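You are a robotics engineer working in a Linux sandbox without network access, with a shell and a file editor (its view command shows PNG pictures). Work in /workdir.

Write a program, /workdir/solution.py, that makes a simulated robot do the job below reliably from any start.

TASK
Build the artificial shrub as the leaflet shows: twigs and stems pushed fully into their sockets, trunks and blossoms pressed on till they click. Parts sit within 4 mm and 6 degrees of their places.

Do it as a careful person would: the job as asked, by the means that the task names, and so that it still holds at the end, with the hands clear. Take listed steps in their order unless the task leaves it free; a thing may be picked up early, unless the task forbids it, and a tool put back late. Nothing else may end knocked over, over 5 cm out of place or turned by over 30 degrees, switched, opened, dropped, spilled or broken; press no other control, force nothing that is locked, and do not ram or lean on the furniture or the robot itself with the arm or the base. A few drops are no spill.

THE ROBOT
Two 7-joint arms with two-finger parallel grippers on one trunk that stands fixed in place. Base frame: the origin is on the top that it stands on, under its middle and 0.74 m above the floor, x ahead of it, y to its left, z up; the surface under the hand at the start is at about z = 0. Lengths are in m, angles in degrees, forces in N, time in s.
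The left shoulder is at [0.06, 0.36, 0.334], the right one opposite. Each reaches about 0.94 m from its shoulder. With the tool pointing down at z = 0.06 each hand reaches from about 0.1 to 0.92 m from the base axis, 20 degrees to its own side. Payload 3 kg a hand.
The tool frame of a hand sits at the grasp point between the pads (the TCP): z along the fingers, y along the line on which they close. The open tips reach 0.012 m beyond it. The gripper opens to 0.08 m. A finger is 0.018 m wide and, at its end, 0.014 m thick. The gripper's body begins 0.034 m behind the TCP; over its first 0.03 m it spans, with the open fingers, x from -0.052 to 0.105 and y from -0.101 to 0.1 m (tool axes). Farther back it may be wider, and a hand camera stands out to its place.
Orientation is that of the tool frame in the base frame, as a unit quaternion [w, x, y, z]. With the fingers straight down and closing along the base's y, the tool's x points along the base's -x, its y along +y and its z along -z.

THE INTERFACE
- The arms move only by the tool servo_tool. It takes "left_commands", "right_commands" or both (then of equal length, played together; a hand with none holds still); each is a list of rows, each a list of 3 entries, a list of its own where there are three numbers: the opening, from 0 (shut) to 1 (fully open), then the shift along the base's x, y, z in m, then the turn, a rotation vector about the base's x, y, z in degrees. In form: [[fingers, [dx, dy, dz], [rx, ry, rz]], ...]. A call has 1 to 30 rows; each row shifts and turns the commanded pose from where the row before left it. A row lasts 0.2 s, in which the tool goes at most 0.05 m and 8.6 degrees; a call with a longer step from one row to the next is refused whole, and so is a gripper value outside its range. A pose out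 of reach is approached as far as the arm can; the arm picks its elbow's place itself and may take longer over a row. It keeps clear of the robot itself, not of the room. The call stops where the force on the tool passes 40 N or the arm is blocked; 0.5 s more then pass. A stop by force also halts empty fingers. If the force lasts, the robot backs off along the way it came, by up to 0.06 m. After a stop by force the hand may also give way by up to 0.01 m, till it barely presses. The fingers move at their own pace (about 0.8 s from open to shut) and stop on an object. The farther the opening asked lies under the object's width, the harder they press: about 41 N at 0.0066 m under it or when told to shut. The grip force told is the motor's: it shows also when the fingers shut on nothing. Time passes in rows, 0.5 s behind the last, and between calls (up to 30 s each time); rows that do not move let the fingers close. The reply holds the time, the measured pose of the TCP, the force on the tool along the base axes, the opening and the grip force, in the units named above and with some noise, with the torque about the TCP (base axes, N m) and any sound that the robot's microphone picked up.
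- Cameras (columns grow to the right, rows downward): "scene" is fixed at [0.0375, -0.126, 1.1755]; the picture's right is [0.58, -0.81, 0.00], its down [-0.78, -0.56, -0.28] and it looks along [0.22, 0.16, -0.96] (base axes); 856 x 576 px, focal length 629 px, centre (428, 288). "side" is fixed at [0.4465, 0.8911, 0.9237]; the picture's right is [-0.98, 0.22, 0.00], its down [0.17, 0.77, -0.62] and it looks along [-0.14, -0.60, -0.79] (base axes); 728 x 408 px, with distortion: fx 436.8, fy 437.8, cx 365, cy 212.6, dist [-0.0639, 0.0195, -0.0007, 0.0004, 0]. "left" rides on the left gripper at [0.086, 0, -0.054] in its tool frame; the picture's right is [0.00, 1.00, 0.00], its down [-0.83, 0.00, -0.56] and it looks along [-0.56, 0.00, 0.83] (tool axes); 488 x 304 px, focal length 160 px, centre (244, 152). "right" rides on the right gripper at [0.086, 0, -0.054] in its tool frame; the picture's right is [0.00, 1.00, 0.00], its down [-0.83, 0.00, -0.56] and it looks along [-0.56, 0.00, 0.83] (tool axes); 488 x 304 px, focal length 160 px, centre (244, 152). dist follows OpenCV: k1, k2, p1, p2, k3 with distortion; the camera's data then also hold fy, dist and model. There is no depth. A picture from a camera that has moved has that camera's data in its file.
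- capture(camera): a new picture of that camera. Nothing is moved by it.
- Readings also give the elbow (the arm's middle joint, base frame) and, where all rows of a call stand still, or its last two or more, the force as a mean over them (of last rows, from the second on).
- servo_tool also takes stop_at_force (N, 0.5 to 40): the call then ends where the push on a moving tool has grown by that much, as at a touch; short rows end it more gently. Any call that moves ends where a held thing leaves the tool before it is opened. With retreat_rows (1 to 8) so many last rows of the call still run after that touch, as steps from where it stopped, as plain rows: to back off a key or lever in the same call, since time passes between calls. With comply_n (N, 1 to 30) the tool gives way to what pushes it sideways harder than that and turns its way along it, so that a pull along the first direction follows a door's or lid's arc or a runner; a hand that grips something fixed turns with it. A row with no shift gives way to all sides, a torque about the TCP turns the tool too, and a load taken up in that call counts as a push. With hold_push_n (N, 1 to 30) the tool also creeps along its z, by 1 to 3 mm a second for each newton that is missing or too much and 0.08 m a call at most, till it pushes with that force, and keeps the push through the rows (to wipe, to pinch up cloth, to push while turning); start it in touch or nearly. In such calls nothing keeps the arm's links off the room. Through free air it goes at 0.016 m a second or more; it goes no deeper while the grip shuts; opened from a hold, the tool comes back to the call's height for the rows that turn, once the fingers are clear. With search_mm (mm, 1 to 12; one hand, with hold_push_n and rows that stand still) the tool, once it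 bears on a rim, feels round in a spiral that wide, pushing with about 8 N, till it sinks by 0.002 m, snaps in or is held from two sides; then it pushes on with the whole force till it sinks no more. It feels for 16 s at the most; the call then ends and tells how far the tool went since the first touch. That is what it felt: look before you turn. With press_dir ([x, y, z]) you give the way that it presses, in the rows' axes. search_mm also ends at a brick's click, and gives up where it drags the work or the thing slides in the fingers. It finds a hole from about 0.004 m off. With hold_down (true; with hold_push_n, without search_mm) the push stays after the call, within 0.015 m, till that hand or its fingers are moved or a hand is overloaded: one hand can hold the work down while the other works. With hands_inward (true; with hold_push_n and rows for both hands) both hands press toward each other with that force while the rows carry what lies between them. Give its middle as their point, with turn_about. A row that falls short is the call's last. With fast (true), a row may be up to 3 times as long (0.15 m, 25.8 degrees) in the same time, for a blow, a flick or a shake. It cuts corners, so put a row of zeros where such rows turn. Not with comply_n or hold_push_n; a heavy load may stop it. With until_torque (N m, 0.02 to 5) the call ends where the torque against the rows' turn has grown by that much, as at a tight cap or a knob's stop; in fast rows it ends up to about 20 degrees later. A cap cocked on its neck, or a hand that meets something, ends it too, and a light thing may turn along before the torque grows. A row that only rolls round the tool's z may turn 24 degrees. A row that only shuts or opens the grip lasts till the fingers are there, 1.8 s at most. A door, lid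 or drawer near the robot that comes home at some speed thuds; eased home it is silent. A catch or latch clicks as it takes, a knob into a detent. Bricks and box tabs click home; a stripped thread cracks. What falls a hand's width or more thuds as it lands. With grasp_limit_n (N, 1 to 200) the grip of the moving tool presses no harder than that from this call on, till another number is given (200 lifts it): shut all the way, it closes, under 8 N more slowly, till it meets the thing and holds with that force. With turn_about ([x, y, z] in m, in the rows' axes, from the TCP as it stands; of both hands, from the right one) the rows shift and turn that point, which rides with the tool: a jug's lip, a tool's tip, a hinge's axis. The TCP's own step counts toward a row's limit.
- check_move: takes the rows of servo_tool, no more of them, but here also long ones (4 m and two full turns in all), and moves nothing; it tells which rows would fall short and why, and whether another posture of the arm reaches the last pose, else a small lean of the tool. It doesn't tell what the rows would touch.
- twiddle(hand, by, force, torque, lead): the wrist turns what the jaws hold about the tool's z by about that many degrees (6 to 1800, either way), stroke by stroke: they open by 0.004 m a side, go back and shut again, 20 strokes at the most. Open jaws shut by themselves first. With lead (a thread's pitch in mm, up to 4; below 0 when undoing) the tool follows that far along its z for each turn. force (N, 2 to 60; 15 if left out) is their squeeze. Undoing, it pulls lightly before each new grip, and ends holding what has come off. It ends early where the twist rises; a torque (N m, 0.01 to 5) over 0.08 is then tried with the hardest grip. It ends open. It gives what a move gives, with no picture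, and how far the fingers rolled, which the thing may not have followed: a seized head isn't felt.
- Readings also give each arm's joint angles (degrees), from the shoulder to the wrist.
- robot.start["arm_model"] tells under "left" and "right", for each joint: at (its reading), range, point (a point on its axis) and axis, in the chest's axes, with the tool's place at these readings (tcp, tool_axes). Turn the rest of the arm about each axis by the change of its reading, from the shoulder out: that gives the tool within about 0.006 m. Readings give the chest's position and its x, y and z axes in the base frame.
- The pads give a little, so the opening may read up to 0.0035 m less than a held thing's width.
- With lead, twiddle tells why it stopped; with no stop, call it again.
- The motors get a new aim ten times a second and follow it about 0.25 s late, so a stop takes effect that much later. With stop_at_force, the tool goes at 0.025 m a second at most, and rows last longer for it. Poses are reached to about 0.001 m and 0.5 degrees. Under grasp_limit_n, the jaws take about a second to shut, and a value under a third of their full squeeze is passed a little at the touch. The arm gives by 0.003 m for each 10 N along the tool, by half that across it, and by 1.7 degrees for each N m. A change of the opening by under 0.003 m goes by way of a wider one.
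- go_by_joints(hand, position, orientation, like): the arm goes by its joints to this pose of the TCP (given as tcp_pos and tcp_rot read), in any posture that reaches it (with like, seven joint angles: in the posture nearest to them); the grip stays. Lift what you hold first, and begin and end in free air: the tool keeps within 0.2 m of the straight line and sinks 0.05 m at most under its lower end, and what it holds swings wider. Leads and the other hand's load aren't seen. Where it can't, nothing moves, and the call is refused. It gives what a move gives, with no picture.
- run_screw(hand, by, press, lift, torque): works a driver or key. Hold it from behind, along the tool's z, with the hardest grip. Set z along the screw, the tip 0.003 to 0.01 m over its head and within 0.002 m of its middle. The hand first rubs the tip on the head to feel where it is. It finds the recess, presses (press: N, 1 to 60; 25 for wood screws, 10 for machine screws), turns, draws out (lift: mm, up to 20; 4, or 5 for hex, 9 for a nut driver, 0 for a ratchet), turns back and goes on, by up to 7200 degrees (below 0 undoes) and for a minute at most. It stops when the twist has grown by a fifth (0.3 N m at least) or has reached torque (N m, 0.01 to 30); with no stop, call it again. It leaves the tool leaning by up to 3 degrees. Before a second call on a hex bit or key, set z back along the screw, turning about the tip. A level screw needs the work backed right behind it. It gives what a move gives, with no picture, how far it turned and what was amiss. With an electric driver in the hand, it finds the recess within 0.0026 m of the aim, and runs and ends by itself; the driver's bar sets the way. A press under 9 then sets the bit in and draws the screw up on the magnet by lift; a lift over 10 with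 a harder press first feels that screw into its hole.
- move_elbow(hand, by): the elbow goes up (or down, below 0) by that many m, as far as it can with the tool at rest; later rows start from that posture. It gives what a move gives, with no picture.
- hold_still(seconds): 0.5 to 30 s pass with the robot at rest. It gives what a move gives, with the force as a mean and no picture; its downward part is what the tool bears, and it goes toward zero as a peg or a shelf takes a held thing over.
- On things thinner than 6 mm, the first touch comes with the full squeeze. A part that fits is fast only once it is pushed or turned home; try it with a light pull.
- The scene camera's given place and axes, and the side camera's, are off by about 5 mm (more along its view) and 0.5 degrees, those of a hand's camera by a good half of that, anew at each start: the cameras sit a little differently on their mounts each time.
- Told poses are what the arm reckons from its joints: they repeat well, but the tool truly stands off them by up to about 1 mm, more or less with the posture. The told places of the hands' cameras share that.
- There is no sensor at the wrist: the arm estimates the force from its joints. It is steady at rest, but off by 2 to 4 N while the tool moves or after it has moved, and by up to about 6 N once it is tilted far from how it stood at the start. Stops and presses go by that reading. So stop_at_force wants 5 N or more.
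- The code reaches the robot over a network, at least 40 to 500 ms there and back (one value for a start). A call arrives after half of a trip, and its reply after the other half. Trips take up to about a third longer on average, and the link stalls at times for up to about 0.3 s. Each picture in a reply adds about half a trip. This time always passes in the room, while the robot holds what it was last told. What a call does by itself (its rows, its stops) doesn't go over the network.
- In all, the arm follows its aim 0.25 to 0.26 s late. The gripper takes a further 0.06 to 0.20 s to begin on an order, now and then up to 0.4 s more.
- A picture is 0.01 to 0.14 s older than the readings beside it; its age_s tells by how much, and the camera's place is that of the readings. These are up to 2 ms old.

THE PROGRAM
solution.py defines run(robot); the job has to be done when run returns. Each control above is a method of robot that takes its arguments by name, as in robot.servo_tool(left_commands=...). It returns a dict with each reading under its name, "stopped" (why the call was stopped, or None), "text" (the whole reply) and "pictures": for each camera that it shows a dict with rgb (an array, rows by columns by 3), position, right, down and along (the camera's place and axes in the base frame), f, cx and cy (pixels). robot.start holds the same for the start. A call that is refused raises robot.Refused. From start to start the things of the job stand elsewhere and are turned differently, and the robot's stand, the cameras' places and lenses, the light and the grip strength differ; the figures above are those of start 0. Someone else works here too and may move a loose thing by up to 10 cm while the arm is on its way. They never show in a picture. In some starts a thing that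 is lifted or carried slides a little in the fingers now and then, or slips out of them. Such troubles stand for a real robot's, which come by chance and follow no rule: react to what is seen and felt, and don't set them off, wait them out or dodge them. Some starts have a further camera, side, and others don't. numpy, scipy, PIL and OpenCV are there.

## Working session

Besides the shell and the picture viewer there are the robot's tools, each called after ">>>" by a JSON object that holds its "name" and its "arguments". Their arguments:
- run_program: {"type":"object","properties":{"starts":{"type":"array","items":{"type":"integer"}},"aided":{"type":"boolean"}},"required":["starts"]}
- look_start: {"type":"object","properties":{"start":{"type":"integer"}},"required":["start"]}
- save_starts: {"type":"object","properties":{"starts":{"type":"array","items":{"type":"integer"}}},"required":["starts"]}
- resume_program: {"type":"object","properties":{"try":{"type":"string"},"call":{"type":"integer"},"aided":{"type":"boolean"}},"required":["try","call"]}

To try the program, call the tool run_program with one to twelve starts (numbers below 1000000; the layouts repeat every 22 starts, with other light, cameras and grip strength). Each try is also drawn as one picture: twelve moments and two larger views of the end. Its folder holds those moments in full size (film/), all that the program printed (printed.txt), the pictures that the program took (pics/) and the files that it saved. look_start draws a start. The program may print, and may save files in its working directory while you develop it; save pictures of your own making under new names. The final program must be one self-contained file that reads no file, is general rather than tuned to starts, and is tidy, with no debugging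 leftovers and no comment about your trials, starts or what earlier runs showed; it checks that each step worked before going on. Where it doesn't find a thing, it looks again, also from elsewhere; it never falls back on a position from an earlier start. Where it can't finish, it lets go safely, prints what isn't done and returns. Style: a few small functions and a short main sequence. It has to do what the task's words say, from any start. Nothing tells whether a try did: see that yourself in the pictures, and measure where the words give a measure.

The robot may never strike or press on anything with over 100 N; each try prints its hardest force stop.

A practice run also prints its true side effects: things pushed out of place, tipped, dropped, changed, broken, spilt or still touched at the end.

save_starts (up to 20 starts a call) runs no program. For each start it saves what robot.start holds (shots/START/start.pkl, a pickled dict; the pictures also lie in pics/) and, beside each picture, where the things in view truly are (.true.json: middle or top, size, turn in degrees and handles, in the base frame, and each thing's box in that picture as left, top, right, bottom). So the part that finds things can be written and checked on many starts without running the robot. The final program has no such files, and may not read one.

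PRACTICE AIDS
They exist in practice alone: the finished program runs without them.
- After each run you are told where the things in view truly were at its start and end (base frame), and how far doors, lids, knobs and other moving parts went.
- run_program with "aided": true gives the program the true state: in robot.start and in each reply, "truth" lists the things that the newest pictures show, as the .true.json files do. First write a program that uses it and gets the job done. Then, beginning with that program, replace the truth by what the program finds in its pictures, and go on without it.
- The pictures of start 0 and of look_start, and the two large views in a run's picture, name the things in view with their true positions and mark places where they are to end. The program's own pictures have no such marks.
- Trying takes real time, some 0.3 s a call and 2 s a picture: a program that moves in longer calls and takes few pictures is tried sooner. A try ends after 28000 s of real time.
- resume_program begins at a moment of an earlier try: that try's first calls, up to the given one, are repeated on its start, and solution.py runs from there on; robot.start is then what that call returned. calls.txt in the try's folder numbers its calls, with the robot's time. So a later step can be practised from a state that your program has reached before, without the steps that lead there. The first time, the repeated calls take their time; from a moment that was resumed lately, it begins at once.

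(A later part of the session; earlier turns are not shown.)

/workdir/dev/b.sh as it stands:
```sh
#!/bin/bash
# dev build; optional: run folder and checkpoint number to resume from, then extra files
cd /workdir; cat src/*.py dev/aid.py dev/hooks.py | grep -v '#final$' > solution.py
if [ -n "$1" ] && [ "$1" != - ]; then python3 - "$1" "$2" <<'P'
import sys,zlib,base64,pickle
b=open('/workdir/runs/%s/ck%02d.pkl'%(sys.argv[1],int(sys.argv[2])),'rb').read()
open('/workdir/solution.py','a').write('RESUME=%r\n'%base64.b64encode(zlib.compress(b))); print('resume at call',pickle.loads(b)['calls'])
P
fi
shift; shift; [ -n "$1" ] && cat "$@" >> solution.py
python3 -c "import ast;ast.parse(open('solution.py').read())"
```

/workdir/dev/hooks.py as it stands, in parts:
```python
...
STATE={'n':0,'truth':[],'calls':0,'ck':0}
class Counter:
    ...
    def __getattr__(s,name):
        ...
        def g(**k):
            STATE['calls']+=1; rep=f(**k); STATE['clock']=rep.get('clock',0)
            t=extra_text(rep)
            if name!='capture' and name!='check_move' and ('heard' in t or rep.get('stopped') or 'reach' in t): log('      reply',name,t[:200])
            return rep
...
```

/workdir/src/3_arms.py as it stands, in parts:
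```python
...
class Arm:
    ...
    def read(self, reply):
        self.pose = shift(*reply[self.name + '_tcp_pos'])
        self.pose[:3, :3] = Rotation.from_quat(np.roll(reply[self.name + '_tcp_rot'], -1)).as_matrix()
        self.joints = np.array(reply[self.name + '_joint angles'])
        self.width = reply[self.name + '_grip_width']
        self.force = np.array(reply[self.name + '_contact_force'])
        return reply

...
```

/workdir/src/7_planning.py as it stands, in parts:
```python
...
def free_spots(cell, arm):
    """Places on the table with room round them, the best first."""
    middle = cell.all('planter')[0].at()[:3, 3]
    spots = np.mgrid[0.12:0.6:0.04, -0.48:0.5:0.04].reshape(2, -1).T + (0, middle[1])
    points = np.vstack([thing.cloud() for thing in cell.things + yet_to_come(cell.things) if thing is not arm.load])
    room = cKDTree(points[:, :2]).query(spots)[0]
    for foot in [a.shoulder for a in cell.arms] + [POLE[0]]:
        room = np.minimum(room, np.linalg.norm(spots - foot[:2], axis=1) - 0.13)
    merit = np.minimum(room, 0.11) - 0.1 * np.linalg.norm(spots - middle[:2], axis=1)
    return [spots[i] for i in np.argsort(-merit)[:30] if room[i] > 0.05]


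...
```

View /workdir/tmp/a.jpg

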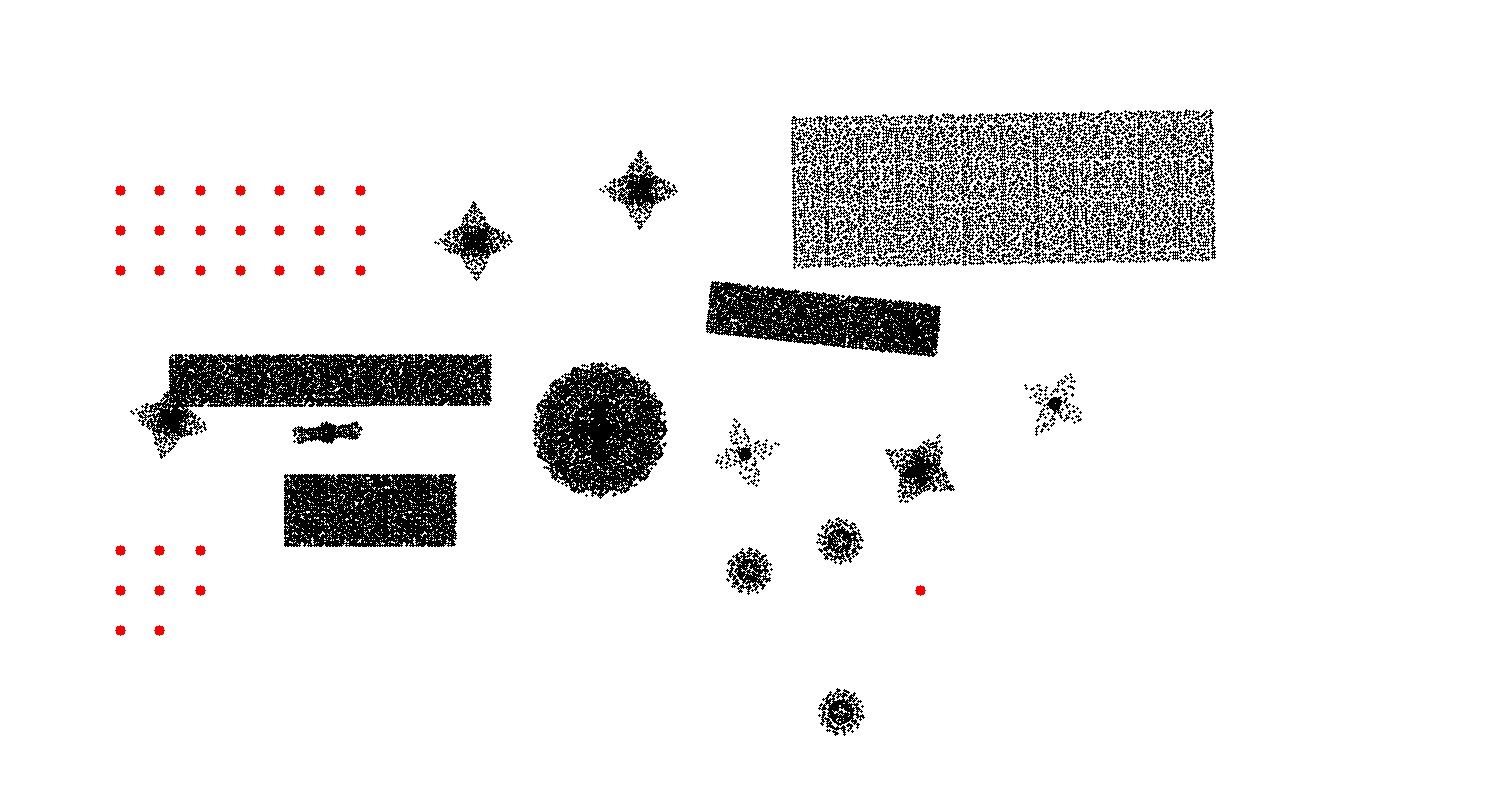

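```bash
cd /workdir; export OMP_NUM_THREADS=1 OPENBLAS_NUM_THREADS=1; python3 - <<'P'
def sub(f,a,b):
    s=open(f).read(); assert s.count(a)==1,(f,a,s.count(a)); open(f,'w').write(s.replace(a,b))
sub('src/7_planning.py',"""    return [spots[i] for i in np.argsort(-merit)[:30] if room[i] > 0.05]""","""    return [spots[i] for i in np.argsort(-merit) if room[i] > 0.05 and np.linalg.norm(spots[i] - arm.shoulder[:2]) < 0.85]""")
sub('src/7_planning.py',"Places on the table with room round them, the best first.","Places on the table within the arm's reach that have room round them, the best first.")
sub('src/7_planning.py',"np.mgrid[0.12:0.6:0.04, -0.48:0.5:0.04]","np.mgrid[0.12:0.6:0.03, -0.48:0.5:0.03]")
sub('dev/hooks.py',"STATE['clock']=rep.get('clock',0)","STATE['clock']=rep.get('clock',STATE.get('clock',0))")
P
(python3 dev/sim.py -l twig 11; python3 dev/sim.py -l upper 0 6) | cut -c1-250 & python3 dev/sim.py -l upper 9 13 2 | cut -c1-250; wait; bash dev/b.sh
```

```text
Setback: no upper can be got at.
Setback: no upper can be got at.
Setback: no upper can be got at.
Setback: no upper can be got at.
Setback: no upper can be got at.
9 FAIL 30s hops 81 path 38 riL0 loR15 (r126) twR0 >aside twR0 >aside blL0 (r63) >aside twR-15 twR15 twR-15 twL0 blR0 >aside
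Setback: no upper can be got at.
Setback: no upper can be got at.
Setback: no upper can be got at.
Setback: no upper can be got at.
Setback: no upper can be got at.
13 FAIL 31s hops 88 path 41 riL-30 (r65) (r84) loL-30 twR0 >aside twR0 >aside stL0 >aside (r69) twL-15 twL15 twR15 twL0 blL-15 >aside
2 ok 42s hops 112 path 49 riR-15 loR15 twR0 >aside stL15 >aside upL-120f (r146) upR0 >aside twL15 twR-15 twR0 twR15 upR-15 stR-15 stR0 stR-45 blR-15 blL0 (r191) (r65) blR-15
11 ok 45s hops 121 path 55 riL15 loL-30 (r114) twL-90f twR0 >aside twR0 >aside stR0 >aside twR-15 (r88) twL-15 twL0 twL0 upL-15 stL-15 stL0 stR0 (r145) (r121) blL-15 (r67) blL-15 blL15
0 ok 37s hops 124 path 59 riR-15 loL-60 >aside loR0 twR15 >aside stR0 >aside upR-105f upL0 >aside twR15 twL-15 twL0 twL-15 upL15 stL-15 stL0 stL0 blL-15 (r67) blL15 blR-45
6 ok 37s hops 136 path 66 riR-15 (r144) loR-15 blL0 >aside (r74) blL0 >aside blL15 >aside twR-15 twL15 twR0 twR0 upL75 >aside (r96) upL15 stR-15 stR-15 stR15 blR-15 blL0 blR-15
```

>>> {"name": "run_program", "arguments": {"starts": [26,38,44,49,50,52,54,55,56,57,58,59], "aided": true}}

```text
start 26: the program ran to its end; ended at 928 s after 684 calls; force stops 0; side effects: none; picture: runs/037_start26/film.png
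truly, at the start (base frame, m): green moss ring middle [0.271, -0.426, 0.008], turned -88.0 degrees; leafy twig middle [0.432, 0.435, 0.076], turned 174.0 degrees; leafy twig middle [0.169, 0.009, 0.076], turned 123.0 degrees; leafy twig middle [0.392, 0.241, 0.076], turned 163.0 degrees; leafy twig middle [0.485, -0.039, 0.076], turned -132.0 degrees; flower stem middle [0.242, -0.298, 0.045], turned 21.0 degrees; flower stem middle [0.451, -0.206, 0.045], turned -173.0 degrees; flower stem middle [0.376, -0.53, 0.045], turned 64.0 degrees; long lower trunk middle [0.098, 0.194, 0.053], turned -162.0 degrees; short upper trunk middle [0.269, 0.342, 0.04], turned -130.0 degrees; pink camellia blossom middle [0.162, -0.165, 0.015], turned -21.0 degrees; pink camellia blossom middle [0.188, -0.451, 0.015], turned 169.0 degrees; pink camellia blossom middle [0.454, -0.378, 0.015], turned -106.0 degrees; leaflet middle [0.618, -0.39, 0.133], turned -89.0 degrees; stem block middle [0.36, -0.29, 0.013], turned -90.0 degrees; leaflet middle [0.896, 0.3, 0.133], turned 90.0 degrees
truly, at the end (base frame, m): green moss ring middle [0.32, -0.051, 0.074], turned -20.0 degrees; leafy twig middle [0.397, -0.05, 0.179], turned -69.0 degrees; leafy twig middle [0.243, -0.049, 0.179], turned -97.0 degrees; leafy twig middle [0.32, 0.036, 0.137], turned 180.0 degrees; leafy twig middle [0.32, -0.136, 0.136], turned -115.0 degrees; flower stem middle [0.319, -0.099, 0.214], turned 22.0 degrees; flower stem middle [0.32, -0.05, 0.253], turned -45.0 degrees; flower stem middle [0.321, -0.001, 0.214], turned -174.0 degrees; long lower trunk middle [0.32, -0.05, 0.111], turned -90.0 degrees; short upper trunk middle [0.32, -0.05, 0.188], turned 89.0 degrees; pink camellia blossom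 middle [0.318, -0.138, 0.246], turned -27.0 degrees; pink camellia blossom middle [0.32, -0.05, 0.303], turned -83.0 degrees; pink camellia blossom middle [0.322, 0.038, 0.246], turned -96.0 degrees
Setback: the left arm was stopped.
The shrub is built.

start 38: the program ran to its end; ended at 796 s after 579 calls; force stops 0; side effects: none; picture: runs/037_start38/film.png
truly, at the start (base frame, m): green moss ring middle [0.198, -0.107, 0.008], turned 94.0 degrees; leafy twig middle [0.421, 0.425, 0.076], turned -49.0 degrees; leafy twig middle [0.367, 0.294, 0.086], turned -47.0 degrees; leafy twig middle [0.363, 0.202, 0.086], turned -47.0 degrees; leafy twig middle [0.36, 0.11, 0.086], turned -47.0 degrees; flower stem middle [0.197, -0.505, 0.045], turned -4.0 degrees; flower stem middle [0.367, -0.272, 0.055], turned -40.0 degrees; flower stem middle [0.304, -0.518, 0.045], turned -135.0 degrees; long lower trunk middle [0.152, 0.117, 0.053], turned 114.0 degrees; short upper trunk middle [0.463, 0.178, 0.04], turned -78.0 degrees; pink camellia blossom middle [0.27, -0.195, 0.015], turned -82.0 degrees; pink camellia blossom middle [0.177, -0.42, 0.015], turned -49.0 degrees; pink camellia blossom middle [0.076, -0.214, 0.015], turned -110.0 degrees; leaflet middle [0.563, -0.433, 0.133], turned -95.0 degrees; stem block middle [0.367, -0.272, 0.013], turned -85.0 degrees; twig block middle [0.365, 0.248, 0.013], turned -92.0 degrees
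truly, at the end (base frame, m): green moss ring middle [0.32, -0.05, 0.074], turned 123.0 degrees; leafy twig middle [0.243, -0.051, 0.179], turned -110.0 degrees; leafy twig middle [0.397, -0.049, 0.179], turned -87.0 degrees; leafy twig middle [0.319, 0.036, 0.136], turned -5.0 degrees; leafy twig middle [0.321, -0.136, 0.136], turned -114.0 degrees; flower stem middle [0.32, -0.05, 0.253], turned 135.0 degrees; flower stem middle [0.321, -0.099, 0.214], turned -89.0 degrees; flower stem middle [0.319, -0.001, 0.214], turned 109.0 degrees; long lower trunk middle [0.32, -0.05, 0.111], turned 91.0 degrees; short upper trunk middle [0.32, -0.05, 0.188], turned -89.0 degrees; pink camellia blossom middle [0.322, -0.138, 0.246], turned -81.0 degrees; pink camellia blossom middle [0.32, -0.05, 0.303], turned -25.0 degrees; pink camellia blossom middle [0.318, 0.038, 0.246], turned -24.0 degrees
The shrub is built.

start 44: the program ran to its end; ended at 1886 s after 1301 calls; force stops 0; side effects: none; picture: runs/037_start44/film.png
truly, at the start (base frame, m): green moss ring middle [0.166, -0.014, 0.008], turned -78.0 degrees; leafy twig middle [0.276, 0.627, 0.076], turned 117.0 degrees; leafy twig middle [0.509, 0.479, 0.076], turned -49.0 degrees; leafy twig middle [0.174, 0.222, 0.076], turned -148.0 degrees; leafy twig middle [0.522, 0.302, 0.076], turned -122.0 degrees; flower stem middle [0.459, 0.13, 0.045], turned -5.0 degrees; flower stem middle [0.43, -0.064, 0.045], turned -137.0 degrees; flower stem middle [0.182, -0.15, 0.045], turned -169.0 degrees; long lower trunk middle [0.18, 0.461, 0.053], turned -130.0 degrees; short upper trunk middle [0.155, 0.08, 0.04], turned 21.0 degrees; pink camellia blossom middle [0.275, -0.002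, 0.015], turned -133.0 degrees; pink camellia blossom middle [0.299, -0.199, 0.015], turned 135.0 degrees; pink camellia blossom middle [0.046, -0.23, 0.015], turned 132.0 degrees; leaflet middle [0.615, -0.193, 0.133], turned -88.0 degrees; twig block middle [0.37, 0.42, 0.013], turned -90.0 degrees; stem block middle [0.382, -0.095, 0.013], turned -93.0 degrees
truly, at the end (base frame, m): green moss ring middle [0.321, 0.151, 0.074], turned -84.0 degrees; leafy twig middle [0.397, 0.15, 0.179], turned -89.0 degrees; leafy twig middle [0.32, 0.236, 0.136], turned -65.0 degrees; leafy twig middle [0.243, 0.15, 0.179], turned -111.0 degrees; leafy twig middle [0.32, 0.064, 0.136], turned 175.0 degrees; flower stem middle [0.32, 0.15, 0.253], turned -59.0 degrees; flower stem middle [0.321, 0.101, 0.214], turned -171.0 degrees; flower stem middle [0.319, 0.199, 0.214], turned -112.0 degrees; long lower trunk middle [0.32, 0.15, 0.111], turned 91.0 degrees; short upper trunk middle [0.32, 0.15, 0.188], turned -89.0 degrees; pink camellia blossom middle [0.32, 0.15, 0.303], turned 21.0 degrees; pink camellia blossom middle [0.318, 0.238, 0.246], turned -69.0 degrees; pink camellia blossom middle [0.046, -0.23, 0.015], turned 132.0 degrees
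Setback: the right arm fell short.
Setback: no blossom can be got at.
Setback: the right arm fell short.
Setback: the right arm fell short.
Setback: no blossom can be got at.
Setback: the right arm fell short.
Setback: no blossom can be got at.
Setback: the right arm fell short.
Setback: no blossom can be got at.
Setback: the right arm fell short.
Setback: no blossom can be got at.
Setback: the right arm fell short.
Setback: no blossom can be got at.
Setback: the right arm fell short.
Setback: the right arm fell short.
Setback: no blossom can be got at.
Not put on: blossom.

start 49: the program ran to its end; ended at 818 s after 581 calls; force stops 0; side effects: none; picture: runs/037_start49/film.png
truly, at the start (base frame, m): green moss ring middle [0.277, -0.307, 0.008], turned -89.0 degrees; leafy twig middle [0.415, 0.569, 0.076], turned 68.0 degrees; leafy twig middle [0.369, 0.363, 0.086], turned -46.0 degrees; leafy twig middle [0.475, 0.239, 0.076], turned -164.0 degrees; leafy twig middle [0.257, 0.505, 0.076], turned -69.0 degrees; flower stem middle [0.491, 0.012, 0.045], turned 15.0 degrees; flower stem middle [0.131, -0.13, 0.045], turned 177.0 degrees; flower stem middle [0.394, -0.31, 0.045], turned -150.0 degrees; long lower trunk middle [0.176, 0.23, 0.053], turned -152.0 degrees; short upper trunk middle [0.142, 0.046, 0.04], turned -143.0 degrees; pink camellia blossom middle [0.166, -0.252, 0.015], turned -59.0 degrees; pink camellia blossom middle [0.246, -0.067, 0.015], turned 114.0 degrees; pink camellia blossom middle [0.449, -0.13, 0.015], turned 89.0 degrees; leaflet middle [0.622, -0.275, 0.133], turned -89.0 degrees; stem block middle [0.364, -0.181, 0.013], turned -90.0 degrees; weighted white planter middle [0.32, 0.05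, 0.04], turned -90.0 degrees
truly, at the end (base frame, m): green moss ring middle [0.32, 0.05, 0.074], turned -89.0 degrees; leafy twig middle [0.32, -0.036, 0.136], turned -176.0 degrees; leafy twig middle [0.243, 0.049, 0.179], turned 131.0 degrees; leafy twig middle [0.32, 0.136, 0.136], turned -16.0 degrees; leafy twig middle [0.397, 0.05, 0.179], turned 84.0 degrees; flower stem middle [0.321, 0.099, 0.214], turned -8.0 degrees; flower stem middle [0.319, 0.001, 0.214], turned -174.0 degrees; flower stem middle [0.32, 0.05, 0.253], turned -150.0 degrees; long lower trunk middle [0.32, 0.05, 0.111], turned -90.0 degrees; short upper trunk middle [0.32, 0.05, 0.188], turned 89.0 degrees; pink camellia blossom middle [0.32, 0.05, 0.303], turned -21.0 degrees; pink camellia blossom middle [0.319, -0.038, 0.246], turned 25.0 degrees; pink camellia blossom middle [0.321, 0.138, 0.246], turned -7.0 degrees
The shrub is built.

start 50: the program ran to its end; ended at 1173 s after 829 calls; force stops 0; side effects: none; picture: runs/037_start50/film.png
truly, at the start (base frame, m): green moss ring middle [0.119, -0.598, 0.008], turned -28.0 degrees; leafy twig middle [0.38, 0.307, 0.076], turned -42.0 degrees; leafy twig middle [0.462, 0.18, 0.086], turned -29.0 degrees; leafy twig middle [0.488, 0.092, 0.086], turned -29.0 degrees; leafy twig middle [0.513, 0.003, 0.086], turned -29.0 degrees; flower stem middle [0.43, -0.345, 0.045], turned 88.0 degrees; flower stem middle [0.378, -0.515, 0.017], turned 137.0 degrees; flower stem middle [0.242, -0.551, 0.045], turned 20.0 degrees; long lower trunk middle [0.232, 0.259, 0.053], turned -177.0 degrees; short upper trunk middle [0.167, 0.057, 0.04], turned -93.0 degrees; pink camellia blossom middle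 [0.166, -0.178, 0.015], turned -169.0 degrees; pink camellia blossom middle [0.438, -0.232, 0.015], turned -150.0 degrees; pink camellia blossom middle [0.218, -0.299, 0.015], turned -178.0 degrees; leaflet middle [0.604, -0.439, 0.133], turned -87.0 degrees; stem block middle [0.35, -0.373, 0.013], turned -93.0 degrees; twig block middle [0.475, 0.136, 0.013], turned -74.0 degrees
truly, at the end (base frame, m): green moss ring middle [0.32, -0.15, 0.074], turned 91.0 degrees; leafy twig middle [0.397, -0.151, 0.179], turned -90.0 degrees; leafy twig middle [0.322, -0.064, 0.136], turned -6.0 degrees; leafy twig middle [0.243, -0.149, 0.179], turned -50.0 degrees; leafy twig middle [0.319, -0.236, 0.136], turned -148.0 degrees; flower stem middle [0.319, -0.199, 0.214], turned 72.0 degrees; flower stem middle [0.32, -0.15, 0.253], turned -121.0 degrees; flower stem middle [0.321, -0.101, 0.214], turned -109.0 degrees; long lower trunk middle [0.32, -0.15, 0.111], turned -91.0 degrees; short upper trunk middle [0.32, -0.15, 0.188], turned -91.0 degrees; pink camellia blossom middle [0.322, -0.062, 0.246], turned -124.0 degrees; pink camellia blossom middle [0.32, -0.15, 0.303], turned -174.0 degrees; pink camellia blossom middle [0.318, -0.238, 0.246], turned 1.0 degrees
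Setback: the upper is not where it was.
Setback: the upper is not where it was.
Setback: the upper is not where it was.
Setback: the upper is not where it was.
Setback: the stem is not in the fingers as it was.
Setback: the right arm was stopped.
The shrub is built.

start 52: the program ran to its end; ended at 850 s after 637 calls; force stops 0; side effects: none; picture: runs/037_start52/film.png
truly, at the start (base frame, m): green moss ring middle [0.215, -0.073, 0.008], turned 131.0 degrees; leafy twig middle [0.219, 0.634, 0.076], turned -56.0 degrees; leafy twig middle [0.555, 0.515, 0.076], turned -59.0 degrees; leafy twig middle [0.458, 0.092, 0.076], turned 172.0 degrees; leafy twig middle [0.386, 0.338, 0.076], turned 11.0 degrees; flower stem middle [0.298, 0.021, 0.045], turned 81.0 degrees; flower stem middle [0.361, -0.334, 0.045], turned -148.0 degrees; flower stem middle [0.416, -0.044, 0.045], turned -4.0 degrees; long lower trunk middle [0.129, 0.491, 0.053], turned 152.0 degrees; short upper trunk middle [0.152, 0.074, 0.04], turned -121.0 degrees; pink camellia blossom middle [0.173, 0.179, 0.015], turned -56.0 degrees; pink camellia blossom middle [0.136, -0.251, 0.015], turned -134.0 degrees; pink camellia blossom middle [0.179, -0.173, 0.015], turned -85.0 degrees; leaflet middle [0.604, -0.195, 0.133], turned -89.0 degrees; weighted white planter middle [0.32, 0.15, 0.04], turned -90.0 degrees; twig block middle [0.345, 0.431, 0.013], turned -96.0 degrees
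truly, at the end (base frame, m): green moss ring middle [0.32, 0.15, 0.074], turned -137.0 degrees; leafy twig middle [0.397, 0.151, 0.179], turned 91.0 degrees; leafy twig middle [0.32, 0.236, 0.136], turned -32.0 degrees; leafy twig middle [0.32, 0.064, 0.136], turned 148.0 degrees; leafy twig middle [0.243, 0.149, 0.179], turned 69.0 degrees; flower stem middle [0.32, 0.15, 0.253], turned 16.0 degrees; flower stem middle [0.32, 0.101, 0.214], turned -147.0 degrees; flower stem middle [0.32, 0.199, 0.214], turned 43.0 degrees; long lower trunk middle [0.32, 0.15, 0.111], turned 90.0 degrees; short upper trunk middle [0.32, 0.15, 0.188], turned -90.0 degrees; pink camellia blossom middle [0.32, 0.238, 0.246], turned -143.0 degrees; pink camellia blossom middle [0.32, 0.062, 0.246], turned -82.0 degrees; pink camellia blossom middle [0.32, 0.15, 0.303], turned -80.0 degrees
Setback: the blossom is not where it was.
The shrub is built.

start 54: the program ran to its end; ended at 961 s after 694 calls; force stops 0; side effects: none; picture: runs/037_start54/film.png
truly, at the start (base frame, m): green moss ring middle [0.208, -0.268, 0.008], turned 175.0 degrees; leafy twig middle [0.34, 0.342, 0.076], turned -133.0 degrees; leafy twig middle [0.517, 0.391, 0.076], turned 105.0 degrees; leafy twig middle [0.473, 0.24, 0.086], turned -41.0 degrees; leafy twig middle [0.479, 0.148, 0.086], turned -41.0 degrees; flower stem middle [0.238, -0.361, 0.045], turned -178.0 degrees; flower stem middle [0.497, -0.008, 0.045], turned -104.0 degrees; flower stem middle [0.129, -0.129, 0.045], turned -110.0 degrees; long lower trunk middle [0.179, 0.127, 0.053], turned -79.0 degrees; short upper trunk middle [0.137, 0.235, 0.04], turned 14.0 degrees; pink camellia blossom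 middle [0.255, -0.099, 0.015], turned 110.0 degrees; pink camellia blossom middle [0.177, -0.023, 0.015], turned -69.0 degrees; pink camellia blossom middle [0.406, -0.379, 0.015], turned -149.0 degrees; leaflet middle [0.614, -0.304, 0.133], turned -91.0 degrees; stem block middle [0.36, -0.19, 0.013], turned -90.0 degrees; twig block middle [0.47, 0.286, 0.013], turned -86.0 degrees
truly, at the end (base frame, m): green moss ring middle [0.32, 0.05, 0.074], turned 12.0 degrees; leafy twig middle [0.397, 0.05, 0.179], turned 125.0 degrees; leafy twig middle [0.32, 0.136, 0.136], turned 16.0 degrees; leafy twig middle [0.243, 0.05, 0.179], turned 97.0 degrees; leafy twig middle [0.32, -0.036, 0.136], turned -5.0 degrees; flower stem middle [0.32, 0.05, 0.253], turned -31.0 degrees; flower stem middle [0.32, 0.099, 0.214], turned -72.0 degrees; flower stem middle [0.32, 0.001, 0.214], turned -92.0 degrees; long lower trunk middle [0.32, 0.05, 0.111], turned -90.0 degrees; short upper trunk middle [0.32, 0.05, 0.188], turned 90.0 degrees; pink camellia blossom middle [0.321, -0.038, 0.246], turned 116.0 degrees; pink camellia blossom middle [0.32, 0.05, 0.303], turned 140.0 degrees; pink camellia blossom middle [0.321, 0.138, 0.246], turned 120.0 degrees
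Setback: the ring is not seen in its seat.
Setback: the blossom is not where it was.
The shrub is built.

start 55: the program ran to its end; ended at 780 s after 616 calls; force stops 0; side effects: none; picture: runs/037_start55/film.png
truly, at the start (base frame, m): green moss ring middle [0.164, -0.252, 0.008], turned -154.0 degrees; leafy twig middle [0.573, 0.459, 0.076], turned -165.0 degrees; leafy twig middle [0.14, 0.154, 0.076], turned -55.0 degrees; leafy twig middle [0.509, 0.275, 0.076], turned 2.0 degrees; leafy twig middle [0.33, 0.58, 0.076], turned -12.0 degrees; flower stem middle [0.296, 0.005, 0.045], turned -163.0 degrees; flower stem middle [0.346, -0.305, 0.045], turned -31.0 degrees; flower stem middle [0.421, -0.161, 0.055], turned -51.0 degrees; long lower trunk middle [0.177, 0.526, 0.053], turned -33.0 degrees; short upper trunk middle [0.317, 0.423, 0.04], turned 95.0 degrees; pink camellia blossom middle [0.038, -0.091, 0.015], turned -14.0 degrees; pink camellia blossom middle [0.209, -0.09, 0.015], turned -130.0 degrees; pink camellia blossom middle [0.179, 0.001, 0.015], turned -24.0 degrees; leaflet middle [0.583, -0.253, 0.133], turned -89.0 degrees; twig block middle [0.37, 0.42, 0.013], turned -90.0 degrees; weighted white planter middle [0.32, 0.15, 0.04], turned -90.0 degrees
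truly, at the end (base frame, m): green moss ring middle [0.32, 0.15, 0.074], turned 154.0 degrees; leafy twig middle [0.32, 0.236, 0.136], turned -65.0 degrees; leafy twig middle [0.319, 0.064, 0.136], turned -148.0 degrees; leafy twig middle [0.243, 0.15, 0.179], turned 69.0 degrees; leafy twig middle [0.397, 0.15, 0.179], turned -89.0 degrees; flower stem middle [0.319, 0.199, 0.214], turned -107.0 degrees; flower stem middle [0.321, 0.101, 0.214], turned -21.0 degrees; flower stem middle [0.32, 0.15, 0.253], turned -90.0 degrees; long lower trunk middle [0.32, 0.15, 0.111], turned -90.0 degrees; short upper trunk middle [0.32, 0.15, 0.188], turned 90.0 degrees; pink camellia blossom middle [0.321, 0.062, 0.246], turned 20.0 degrees; pink camellia blossom middle [0.319, 0.238, 0.246], turned -2.0 degrees; pink camellia blossom middle [0.32, 0.15, 0.303], turned 51.0 degrees
Setback: the blossom is not where it was.
The shrub is built.

start 56: the program ran to its end; ended at 1116 s after 741 calls; force stops 0; side effects: none; picture: runs/037_start56/film.png
truly, at the start (base frame, m): green moss ring middle [0.325, -0.46, 0.008], turned 90.0 degrees; leafy twig middle [0.221, 0.408, 0.076], turned -25.0 degrees; leafy twig middle [0.435, 0.28, 0.076], turned 47.0 degrees; leafy twig middle [0.407, 0.113, 0.076], turned 97.0 degrees; leafy twig middle [0.49, -0.005, 0.076], turned -162.0 degrees; flower stem middle [0.123, -0.093, 0.045], turned -99.0 degrees; flower stem middle [0.227, -0.364, 0.045], turned -179.0 degrees; flower stem middle [0.398, -0.282, 0.045], turned 153.0 degrees; long lower trunk middle [0.094, 0.212, 0.053], turned -60.0 degrees; short upper trunk middle [0.186, 0.149, 0.04], turned 89.0 degrees; pink camellia blossom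 middle [0.249, -0.199, 0.015], turned 132.0 degrees; pink camellia blossom middle [0.068, -0.174, 0.015], turned 8.0 degrees; pink camellia blossom middle [0.167, -0.18, 0.015], turned 83.0 degrees; leaflet middle [0.592, -0.379, 0.133], turned -93.0 degrees; stem block middle [0.353, -0.279, 0.013], turned -85.0 degrees; weighted white planter middle [0.32, -0.05, 0.04], turned -90.0 degrees
truly, at the end (base frame, m): green moss ring middle [0.32, -0.049, 0.074], turned 145.0 degrees; leafy twig middle [0.397, -0.051, 0.179], turned 83.0 degrees; leafy twig middle [0.243, -0.049, 0.179], turned 48.0 degrees; leafy twig middle [0.32, -0.136, 0.136], turned 65.0 degrees; leafy twig middle [0.321, 0.036, 0.137], turned 180.0 degrees; flower stem middle [0.32, -0.001, 0.214], turned 30.0 degrees; flower stem middle [0.32, -0.05, 0.253], turned -165.0 degrees; flower stem middle [0.32, -0.099, 0.214], turned 157.0 degrees; long lower trunk middle [0.32, -0.05, 0.111], turned -91.0 degrees; short upper trunk middle [0.32, -0.05, 0.188], turned 90.0 degrees; pink camellia blossom middle [0.32, 0.038, 0.246], turned -145.0 degrees; pink camellia blossom middle [0.32, -0.05, 0.303], turned 65.0 degrees; pink camellia blossom middle [0.319, -0.138, 0.246], turned -169.0 degrees
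Setback: the ring is not where it was.
Setback: the left arm did not get to its place.
The shrub is built.

start 57: the program ran to its end; ended at 1015 s after 651 calls; force stops 0; side effects: none; picture: runs/037_start57/film.png
truly, at the start (base frame, m): green moss ring middle [0.229, -0.369, 0.008], turned -117.0 degrees; leafy twig middle [0.536, 0.481, 0.076], turned -144.0 degrees; leafy twig middle [0.508, 0.361, 0.086], turned -47.0 degrees; leafy twig middle [0.335, 0.199, 0.076], turned 170.0 degrees; leafy twig middle [0.46, 0.071, 0.076], turned 68.0 degrees; flower stem middle [0.305, -0.108, 0.045], turned 95.0 degrees; flower stem middle [0.286, -0.249, 0.045], turned -76.0 degrees; flower stem middle [0.409, -0.361, 0.045], turned 159.0 degrees; long lower trunk middle [0.23, 0.442, 0.053], turned -45.0 degrees; short upper trunk middle [0.214, 0.081, 0.04], turned 74.0 degrees; pink camellia blossom middle [0.438, -0.241, 0.015], turned -85.0 degrees; pink camellia blossom middle [0.159, -0.055, 0.015], turned -30.0 degrees; pink camellia blossom middle [0.047, -0.207, 0.015], turned -161.0 degrees; leaflet middle [0.612, -0.303, 0.133], turned -90.0 degrees; stem block middle [0.36, -0.19, 0.013], turned -90.0 degrees; weighted white planter middle [0.32, 0.05, 0.04], turned -90.0 degrees
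truly, at the end (base frame, m): green moss ring middle [0.321, 0.049, 0.074], turned 164.0 degrees; leafy twig middle [0.321, 0.136, 0.136], turned -33.0 degrees; leafy twig middle [0.397, 0.05, 0.179], turned -90.0 degrees; leafy twig middle [0.243, 0.05, 0.179], turned -49.0 degrees; leafy twig middle [0.32, -0.036, 0.137], turned -2.0 degrees; flower stem middle [0.32, 0.05, 0.253], turned -165.0 degrees; flower stem middle [0.32, 0.001, 0.214], turned -72.0 degrees; flower stem middle [0.32, 0.099, 0.214], turned 136.0 degrees; long lower trunk middle [0.32, 0.05, 0.111], turned -90.0 degrees; short upper trunk middle [0.32, 0.05, 0.188], turned 90.0 degrees; pink camellia blossom middle [0.32, 0.138, 0.246], turned 161.0 degrees; pink camellia blossom middle [0.32, -0.038, 0.246], turned 177.0 degrees; pink camellia blossom middle [0.32, 0.05, 0.303], turned -58.0 degrees
The shrub is built.

start 58: the program ran to its end; ended at 1119 s after 717 calls; force stops 0; side effects: none; picture: runs/037_start58/film.png
truly, at the start (base frame, m): green moss ring middle [0.54, -0.059, 0.008], turned -152.0 degrees; leafy twig middle [0.533, 0.356, 0.076], turned 71.0 degrees; leafy twig middle [0.168, 0.474, 0.076], turned -64.0 degrees; leafy twig middle [0.388, 0.273, 0.076], turned -16.0 degrees; leafy twig middle [0.497, 0.073, 0.076], turned 35.0 degrees; flower stem middle [0.431, -0.069, 0.045], turned -89.0 degrees; flower stem middle [0.201, -0.286, 0.045], turned -170.0 degrees; flower stem middle [0.362, -0.278, 0.045], turned 119.0 degrees; long lower trunk middle [0.2, 0.308, 0.053], turned 94.0 degrees; short upper trunk middle [0.147, 0.201, 0.04], turned 110.0 degrees; pink camellia blossom middle [0.3, -0.437, 0.015], turned 51.0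 degrees; pink camellia blossom middle [0.181, 0.098, 0.015], turned 9.0 degrees; pink camellia blossom middle [0.151, -0.065, 0.015], turned -105.0 degrees; leaflet middle [0.6, -0.329, 0.133], turned -90.0 degrees; twig block middle [0.347, 0.307, 0.013], turned -91.0 degrees; trunk block middle [0.247, 0.265, 0.015], turned -92.0 degrees
truly, at the end (base frame, m): green moss ring middle [0.32, 0.05, 0.074], turned -123.0 degrees; leafy twig middle [0.321, 0.136, 0.136], turned 147.0 degrees; leafy twig middle [0.398, 0.05, 0.179], turned 19.0 degrees; leafy twig middle [0.243, 0.05, 0.179], turned 131.0 degrees; leafy twig middle [0.319, -0.036, 0.136], turned -176.0 degrees; flower stem middle [0.321, 0.099, 0.214], turned -174.0 degrees; flower stem middle [0.32, 0.05, 0.253], turned -150.0 degrees; flower stem middle [0.32, 0.001, 0.214], turned 134.0 degrees; long lower trunk middle [0.32, 0.05, 0.111], turned 90.0 degrees; short upper trunk middle [0.32, 0.05, 0.188], turned 89.0 degrees; pink camellia blossom middle [0.321, 0.138, 0.246], turned -22.0 degrees; pink camellia blossom middle [0.319, -0.038, 0.246], turned -44.0 degrees; pink camellia blossom middle [0.32, 0.05, 0.303], turned -91.0 degrees
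Setback: the blossom is not where it was.
Setback: there is no free way for the left arm.
Setback: there is no free way for the left arm.
The shrub is built.

start 59: the program ran to its end; ended at 1480 s after 1151 calls; force stops 0; side effects: none; picture: runs/037_start59/film.png
truly, at the start (base frame, m): green moss ring middle [0.276, -0.51, 0.008], turned -68.0 degrees; leafy twig middle [0.385, 0.253, 0.086], turned -45.0 degrees; leafy twig middle [0.385, 0.161, 0.086], turned -45.0 degrees; leafy twig middle [0.385, 0.069, 0.086], turned -45.0 degrees; leafy twig middle [0.447, -0.186, 0.076], turned -1.0 degrees; flower stem middle [0.36, -0.302, 0.055], turned -45.0 degrees; flower stem middle [0.444, -0.426, 0.045], turned 58.0 degrees; flower stem middle [0.251, -0.376, 0.045], turned 107.0 degrees; long lower trunk middle [0.164, -0.044, 0.053], turned 98.0 degrees; short upper trunk middle [0.273, 0.275, 0.04], turned -113.0 degrees; pink camellia blossom middle [0.18, -0.476, 0.015], turned 128.0 degrees; pink camellia blossom middle [0.206, -0.162, 0.015], turned -154.0 degrees; pink camellia blossom middle [0.184, -0.271, 0.015], turned -16.0 degrees; stem block middle [0.36, -0.39, 0.013], turned -90.0 degrees; leaflet middle [0.609, -0.504, 0.133], turned -89.0 degrees; twig block middle [0.385, 0.115, 0.013], turned -90.0 degrees
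truly, at the end (base frame, m): green moss ring middle [0.319, -0.15, 0.074], turned -7.0 degrees; leafy twig middle [0.397, -0.151, 0.179], turned -92.0 degrees; leafy twig middle [0.32, -0.064, 0.136], turned -16.0 degrees; leafy twig middle [0.32, -0.236, 0.136], turned -147.0 degrees; leafy twig middle [0.243, -0.15, 0.179], turned -69.0 degrees; flower stem middle [0.321, -0.101, 0.214], turned 22.0 degrees; flower stem middle [0.319, -0.199, 0.214], turned 72.0 degrees; flower stem middle [0.32, -0.15, 0.253], turned -165.0 degrees; long lower trunk middle [0.32, -0.15, 0.111], turned 90.0 degrees; short upper trunk middle [0.32, -0.15, 0.188], turned -91.0 degrees; pink camellia blossom middle [0.322, -0.062, 0.246], turned -26.0 degrees; pink camellia blossom middle [0.318, -0.238, 0.246], turned 126.0 degrees; pink camellia blossom middle [0.184, -0.271, 0.015], turned -16.0 degrees
Setback: no blossom can be got at.
Setback: no blossom can be got at.
Setback: no blossom can be got at.
Setback: no blossom can be got at.
Setback: no blossom can be got at.
Setback: no blossom can be got at.
Setback: no blossom can be got at.
Setback: no blossom can be got at.
Setback: no blossom can be got at.
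Setback: no blossom can be got at.
Setback: no blossom can be got at.
Setback: no blossom can be got at.
Setback: no blossom can be got at.
Setback: no blossom can be got at.
Setback: no blossom can be got at.
Setback: no blossom can be got at.
Not put on: blossom.
```

```bash
cd /workdir; f(){ grep -v "settle\|push to\|confirm\|  seat \|measured" runs/037_start$1/log.txt | grep -B$2 "Setback" | cut -c1-200 | head -$3; echo; }; echo == 44; f 44 5 40; echo == 59; grep "PICK\|ASIDE\|Setback" runs/037_start59/log.txt | cut -c1-150 | head -24; echo == 26; f 26 6 10; echo == 50; f 50 7 60
```

```text
== 44
 732 #522        loose blossom err [ 0.1  0.1 -0.5] tilt 0/0 | 
 735 #524       reply servo_tool right hand out of reach, approached as far as the arm can: row 4 (row 4: the arm would meet the robot's body; short by 0.009 m and 0.0 degrees)
 735 #524     miss [-0.9 -6.2 -6.6] [-0.3 -0.1 -0.2]
 736 #525       reply servo_tool right hand out of reach, approached as far as the arm can: row 1 (row 1: the arm would meet the robot's body; short by 0.009 m and 0.0 degrees)
 736 #525     miss [-0.9 -6.3 -6.7] [-0.1 -0.2 -0.3]
 736 #525 Setback: the right arm fell short.
 805 #575 SURVEY 2 16 views
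 805 #575 CHECKPOINT 15 call 575
 805 #575 Setback: no blossom can be got at.
--
 892 #629        loose blossom err [-0.1  0.5 -0.5] tilt 0/0 | 
 895 #631       reply servo_tool right hand out of reach, approached as far as the arm can: row 4 (row 4: the arm would meet the robot's body; short by 0.009 m and 0.0 degrees)
 895 #631     miss [-1.1 -6.1 -6.4] [ 0.1 -0.2 -0. ]
 896 #632       reply servo_tool right hand out of reach, approached as far as the arm can: row 1 (row 1: the arm would meet the robot's body; short by 0.009 m and 0.0 degrees)
 896 #632     miss [-1.1 -6.2 -6.5] [ 0.1 -0.1  0. ]
 896 #632 Setback: the right arm fell short.
--
 974 #684        loose blossom err [ 0.3  1.4 -0.5] tilt 0/0 | 
 977 #686       reply servo_tool right hand out of reach, approached as far as the arm can: row 4 (row 4: the arm would meet the robot's body; short by 0.008 m and 0.0 degrees)
 977 #686     miss [-2.4 -4.5 -5.2] [ 0. -0. -0.]
 978 #687       reply servo_tool right hand out of reach, approached as far as the arm can: row 1 (row 1: the arm would meet the robot's body; short by 0.006 m and 0.0 degrees)
 978 #687     miss [-2.3 -4.9 -4.6] [0. 0. 0.]
 978 #687 Setback: the right arm fell short.
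1040 #733 SURVEY 5 16 views
1040 #733 CHECKPOINT 18 call 733
1040 #733 Setback: no blossom can be got at.
--
1119 #783        loose blossom err [ 0.   0.4 -0.5] tilt 0/0 | 
1122 #785       reply servo_tool right hand out of reach, approached as far as the arm can: row 4 (row 4: the arm would meet the robot's body; short by 0.009 m and 0.0 degrees)
1122 #785     miss [-1.6 -6.2 -6.2] [0.1 0.2 0.1]
1123 #786       reply servo_tool right hand out of reach, approached as far as the arm can: row 1 (row 1: the arm would meet the robot's body; short by 0.009 m and 0.0 degrees)
1123 #786     miss [-1.6 -6.2 -6.3] [0.1 0.2 0.1]
1123 #786 Setback: the right arm fell short.
1183 #830 SURVEY 7 16 views
1183 #830 CHECKPOINT 20 call 830
1183 #830 Setback: no blossom can be got at.
--
1268 #883        loose blossom err [ 0.3  0.2 -0.5] tilt 0/0 | 
1271 #885       reply servo_tool right hand out of reach, approached as far as the arm can: row 4 (row 4: the arm would meet the robot's body; short by 0.01 m and 0.0 degrees)
1271 #885     miss [-1.5 -6.7 -7.6] [-0.1 -0.  -0.2]

== 59
 105 #66 PICK ring [ 0.276 -0.51   0.   ] right tilt -15 h 18 cost 1.5 [ 0. -0.  1.]
 155 #104 PICK lower [ 0.164 -0.044  0.   ] left tilt 0 h 95 cost -0.3 [ 0. -0.  1.]
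 193 #137 PICK twig [ 0.446 -0.186  0.   ] left tilt 0 h 133 cost -0.3 None
 207 #148 ASIDE twig [[0.0, -0.0, 1.0], [0.54, -0.059, 0.0]] 12
 215 #154 PICK stem [ 0.359 -0.302  0.011] left tilt 0 h 81 cost -0.2 None
 228 #166 ASIDE stem [[0.0, 0.0, 1.0], [0.54, 0.091, 0.0]] 12
 240 #173 PICK blossom [ 0.205 -0.162  0.   ] left tilt -15 h 19 cost 0.4 None
 256 #186 ASIDE blossom [[-0.0, -0.0, 1.0], [0.54, 0.241, -0.0]] 12
 272 #195 PICK twig [0.385 0.069 0.01 ] right tilt -15 h 133 cost -0.1 [-0.  -0.9  0.5]
 315 #230 PICK twig [ 0.54  -0.059 -0.   ] left tilt 15 h 133 cost -0.0 [-0.8  0.   0.6]
 355 #263 PICK twig [0.385 0.161 0.01 ] right tilt 0 h 133 cost -0.4 [0.  0.9 0.5]
 397 #298 PICK twig [0.384 0.253 0.01 ] right tilt 0 h 133 cost -0.6 [ 0.8 -0.   0.6]
 424 #326 PICK upper [0.272 0.276 0.   ] right tilt -15 h 70 cost -0.3 [-0.  0.  1.]
 454 #355 PICK stem [ 0.444 -0.426  0.   ] right tilt -15 h 81 cost 0.2 [-0.  -0.7  0.7]
 484 #384 PICK stem [0.539 0.091 0.   ] right tilt 0 h 81 cost -0.4 [0.  0.7 0.7]
 515 #413 PICK stem [ 0.251 -0.376  0.   ] right tilt -30 h 85 cost 2.4 [ 0. -0.  1.]
 549 #446 PICK blossom [0.54  0.244 0.   ] right tilt -15 h 19 cost 0.6 [-0.  -0.8  0.6]
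 585 #477 PICK blossom [ 0.179 -0.476 -0.   ] right tilt -30 h 19 cost 1.4 [0.  0.8 0.6]
 623 #513 Setback: no blossom can be got at.
 683 #559 Setback: no blossom can be got at.
 736 #600 Setback: no blossom can be got at.
 788 #640 Setback: no blossom can be got at.
 842 #682 Setback: no blossom can be got at.
 902 #723 Setback: no blossom can be got at.
== 26
 378 #267 PICK twig [0.432 0.436 0.   ] left tilt 0 h 133 cost -0.2 [ 0.8 -0.   0.6]
 385 #272        loose twig err [-0.   0.3 -0.1] tilt 0/0 | 
 388 #275        loose twig err [ 0.4 -0.1  0.4] tilt 0/0 | 
 390 #276   width 0.0232 F [-1.3  0.2  0.6]
 392 #279   in hand [-0.   0.1  0.4  0.2  0.1  0.1]
 392 #279        held twig err [-0.3 -0.7  0.7] tilt 0/0 | 
 395 #280 Setback: the left arm was stopped.

== 50
 442 #316   in hand [ 0.3 -0.3 -0.5 -0.1 -0.  -0. ]
 442 #316        held twig err [ 0.1 -0.2  1. ] tilt 52/52 | 
 453 #328   ended at 0.5 F 6.0 False
 455 #331   seated 0.69 [ 0.  -0.3  0.5 -2.4 -0.1  0.6]
 455 #331        seated twig err [ 0.4 -0.4  0.5] tilt 54/54 | 
 455 #331 CHECKPOINT 7 call 331
 455 #331 PICK upper [0.167 0.057 0.   ] right tilt -15 h 70 cost -0.4 [-0.  0.  1.]
 464 #336 Setback: the upper is not where it was.
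 519 #378 SURVEY 2 16 views
 519 #378 CHECKPOINT 8 call 378
 519 #378 PICK upper [0.167 0.057 0.   ] right tilt -15 h 70 cost -0.3 [-0.  0.  1.]
 543 #382 Setback: the upper is not where it was.
 599 #424 SURVEY 3 16 views
 599 #424 CHECKPOINT 9 call 424
 599 #424 PICK upper [0.167 0.056 0.   ] right tilt -15 h 70 cost -0.3 [-0.  0.  1.]
 628 #428 Setback: the upper is not where it was.
 682 #470 SURVEY 4 16 views
 682 #470 CHECKPOINT 10 call 470
 682 #470 PICK upper [0.166 0.056 0.   ] right tilt -15 h 70 cost -0.3 [-0.  0.  1.]
 708 #475 Setback: the upper is not where it was.
--
 881 #602   seated 0.54 [-0.   0.1  0.4 -0.1  2.   0.3]
 881 #602        seated stem err [0.3 0.5 1. ] tilt 50/50 | 
 881 #602 CHECKPOINT 14 call 602
 881 #602 PICK stem [ 0.414 -0.494  0.002] right tilt 15 h 81 cost 0.5 [-0. -0.  1.]
 892 #608        loose stem err [-0.3  0.1 -0.4] tilt 72/72 | 
 895 #611        loose stem err [-1.1 -0.6  1.6] tilt 72/72 | 
 896 #612   width 0.0095 F [ 1.6 -0.8 -1.9]
 898 #615 Setback: the stem is not in the fingers as it was.
 899 #616 Setback: the right arm was stopped.
```

```bash
cd /workdir; f(){ grep -v "push to\|confirm\|  seat \|measured" runs/037_start$1/log.txt | grep -B$2 "Setback" | cut -c1-200 | head -$3; echo; }; for s in 52 54 55 56 58; do echo == $s; f $s 5 24; done
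```

```text
== 52
 601 #456   seated 0.76 [ 0.   0.1 -0.   1.1 -1.5 -0. ]
 601 #456        seated stem err [-0.1 -0.2  0.8] tilt 50/50 | 
 601 #456 CHECKPOINT 11 call 456
 601 #456 PICK blossom [ 0.179 -0.174  0.   ] left tilt -15 h 19 cost 0.4 [0.  0.8 0.6]
 609 #460     settle blossom [0.]
 609 #460 Setback: the blossom is not where it was.

== 54
 128 #77     settle planter [0.47 0.47 0.46 0.47 0.45]
 139 #90   ended at -0.7 F 8.0 False
 142 #93     settle ring [0.2  0.19 0.18 0.19 0.19]
 142 #93   seated 0.20 [-0.1 -0.1  0.3  0.1  0.6  0.1]
 142 #93        seated ring err [ 0.1 -0.3  1.1] tilt 1/0 | 
 142 #93 Setback: the ring is not seen in its seat.
--
 736 #555 CHECKPOINT 13 call 555
 736 #555 PICK blossom [0.329 0.5   0.   ] left tilt -15 h 19 cost 0.2 [0. 0. 1.]
 744 #560     settle blossom [0.3  0.3  0.31 0.32 0.32]
 744 #560        loose blossom err [ 1.   0.6 -0.4] tilt 0/0 | 
 747 #563     settle blossom [0.29 0.29 0.29 0.29 0.32]
 747 #563 Setback: the blossom is not where it was.

== 55
 557 #455   seated 0.53 [ 0.2 -0.3 -0.6  2.   1.3 -0.7]
 557 #455        seated blossom err [1.  0.5 0.1] tilt 51/51 | 
 557 #455 CHECKPOINT 12 call 455
 557 #455 PICK blossom [0.179 0.001 0.   ] left tilt 0 h 19 cost -0.0 [ 0.  -0.8  0.6]
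 572 #463     settle blossom [0.]
 572 #463 Setback: the blossom is not where it was.

== 56
 119 #64 slot 89.84864620282151
 119 #64 CHECKPOINT 1 call 64
 119 #64 things 18 missing []
 119 #64 PICK ring [ 0.326 -0.461  0.   ] right tilt -15 h 18 cost 1.0 [0. 0. 1.]
 137 #70     settle ring [0.]
 137 #70 Setback: the ring is not where it was.
--
 575 #367 off left [-118.  -87.   83.  157.   56.  128.  -39.] [-117.  -81.   82.  157.   55.  123.  -36.]
 576 #368 off left [-118.  -87.   83.  157.   56.  128.  -39.] [-117.  -81.   82.  157.   55.  123.  -36.]
 577 #369 off left [-118.  -87.   83.  157.   56.  128.  -39.] [-117.  -81.   82.  157.   55.  123.  -36.]
 578 #370 off left [-118.  -87.   83.  157.   56.  128.  -39.] [-117.  -81.   82.  157.   55.  123.  -36.]
 579 #371 off left [-118.  -87.   83.  157.   56.  128.  -39.] [-117.  -81.   82.  157.   55.  123.  -36.]
 579 #371 Setback: the left arm did not get to its place.

== 58
 620 #418   seated 0.62 [ 0.   0.1  0.  -0.   0.3  0.2]
 620 #418        seated stem err [ 0.5 -1.   0.5] tilt 0/0 | 
 620 #418 CHECKPOINT 11 call 418
 620 #418 PICK blossom [ 0.151 -0.065  0.   ] left tilt -15 h 19 cost 0.2 [0.  0.8 0.6]
 627 #422     settle blossom [0.]
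 627 #422 Setback: the blossom is not where it was.
--
 755 #498     settle blossom [0.46 0.47 0.46 0.45 0.44]
 755 #498   seated 0.46 [ 0.3  0.1  0.7 -0.2  0.3  0.6]
 755 #498        seated blossom err [0.  0.9 1.3] tilt 50/51 | 
 755 #498 CHECKPOINT 13 call 498
 755 #498 PICK blossom [0.182 0.098 0.   ] left tilt 15 h 19 cost 1.6 [-0. -0.  1.]
 764 #502 Setback: there is no free way for the left arm.
--
 890 #578     settle blossom [0.52 0.55 0.56 0.55 0.57]
 890 #578   seated 0.57 [-0.   0.3  0.5 -0.4 -0.6  0.9]
 890 #578        seated blossom err [-0.7  0.5  1.3] tilt 0/0 | 
 890 #578 CHECKPOINT 15 call 578
 890 #578 PICK blossom [ 0.182  0.098 -0.   ] left tilt 15 h 19 cost 1.7 [-0.  -0.8  0.6]
 892 #579 Setback: there is no free way for the left arm.
```

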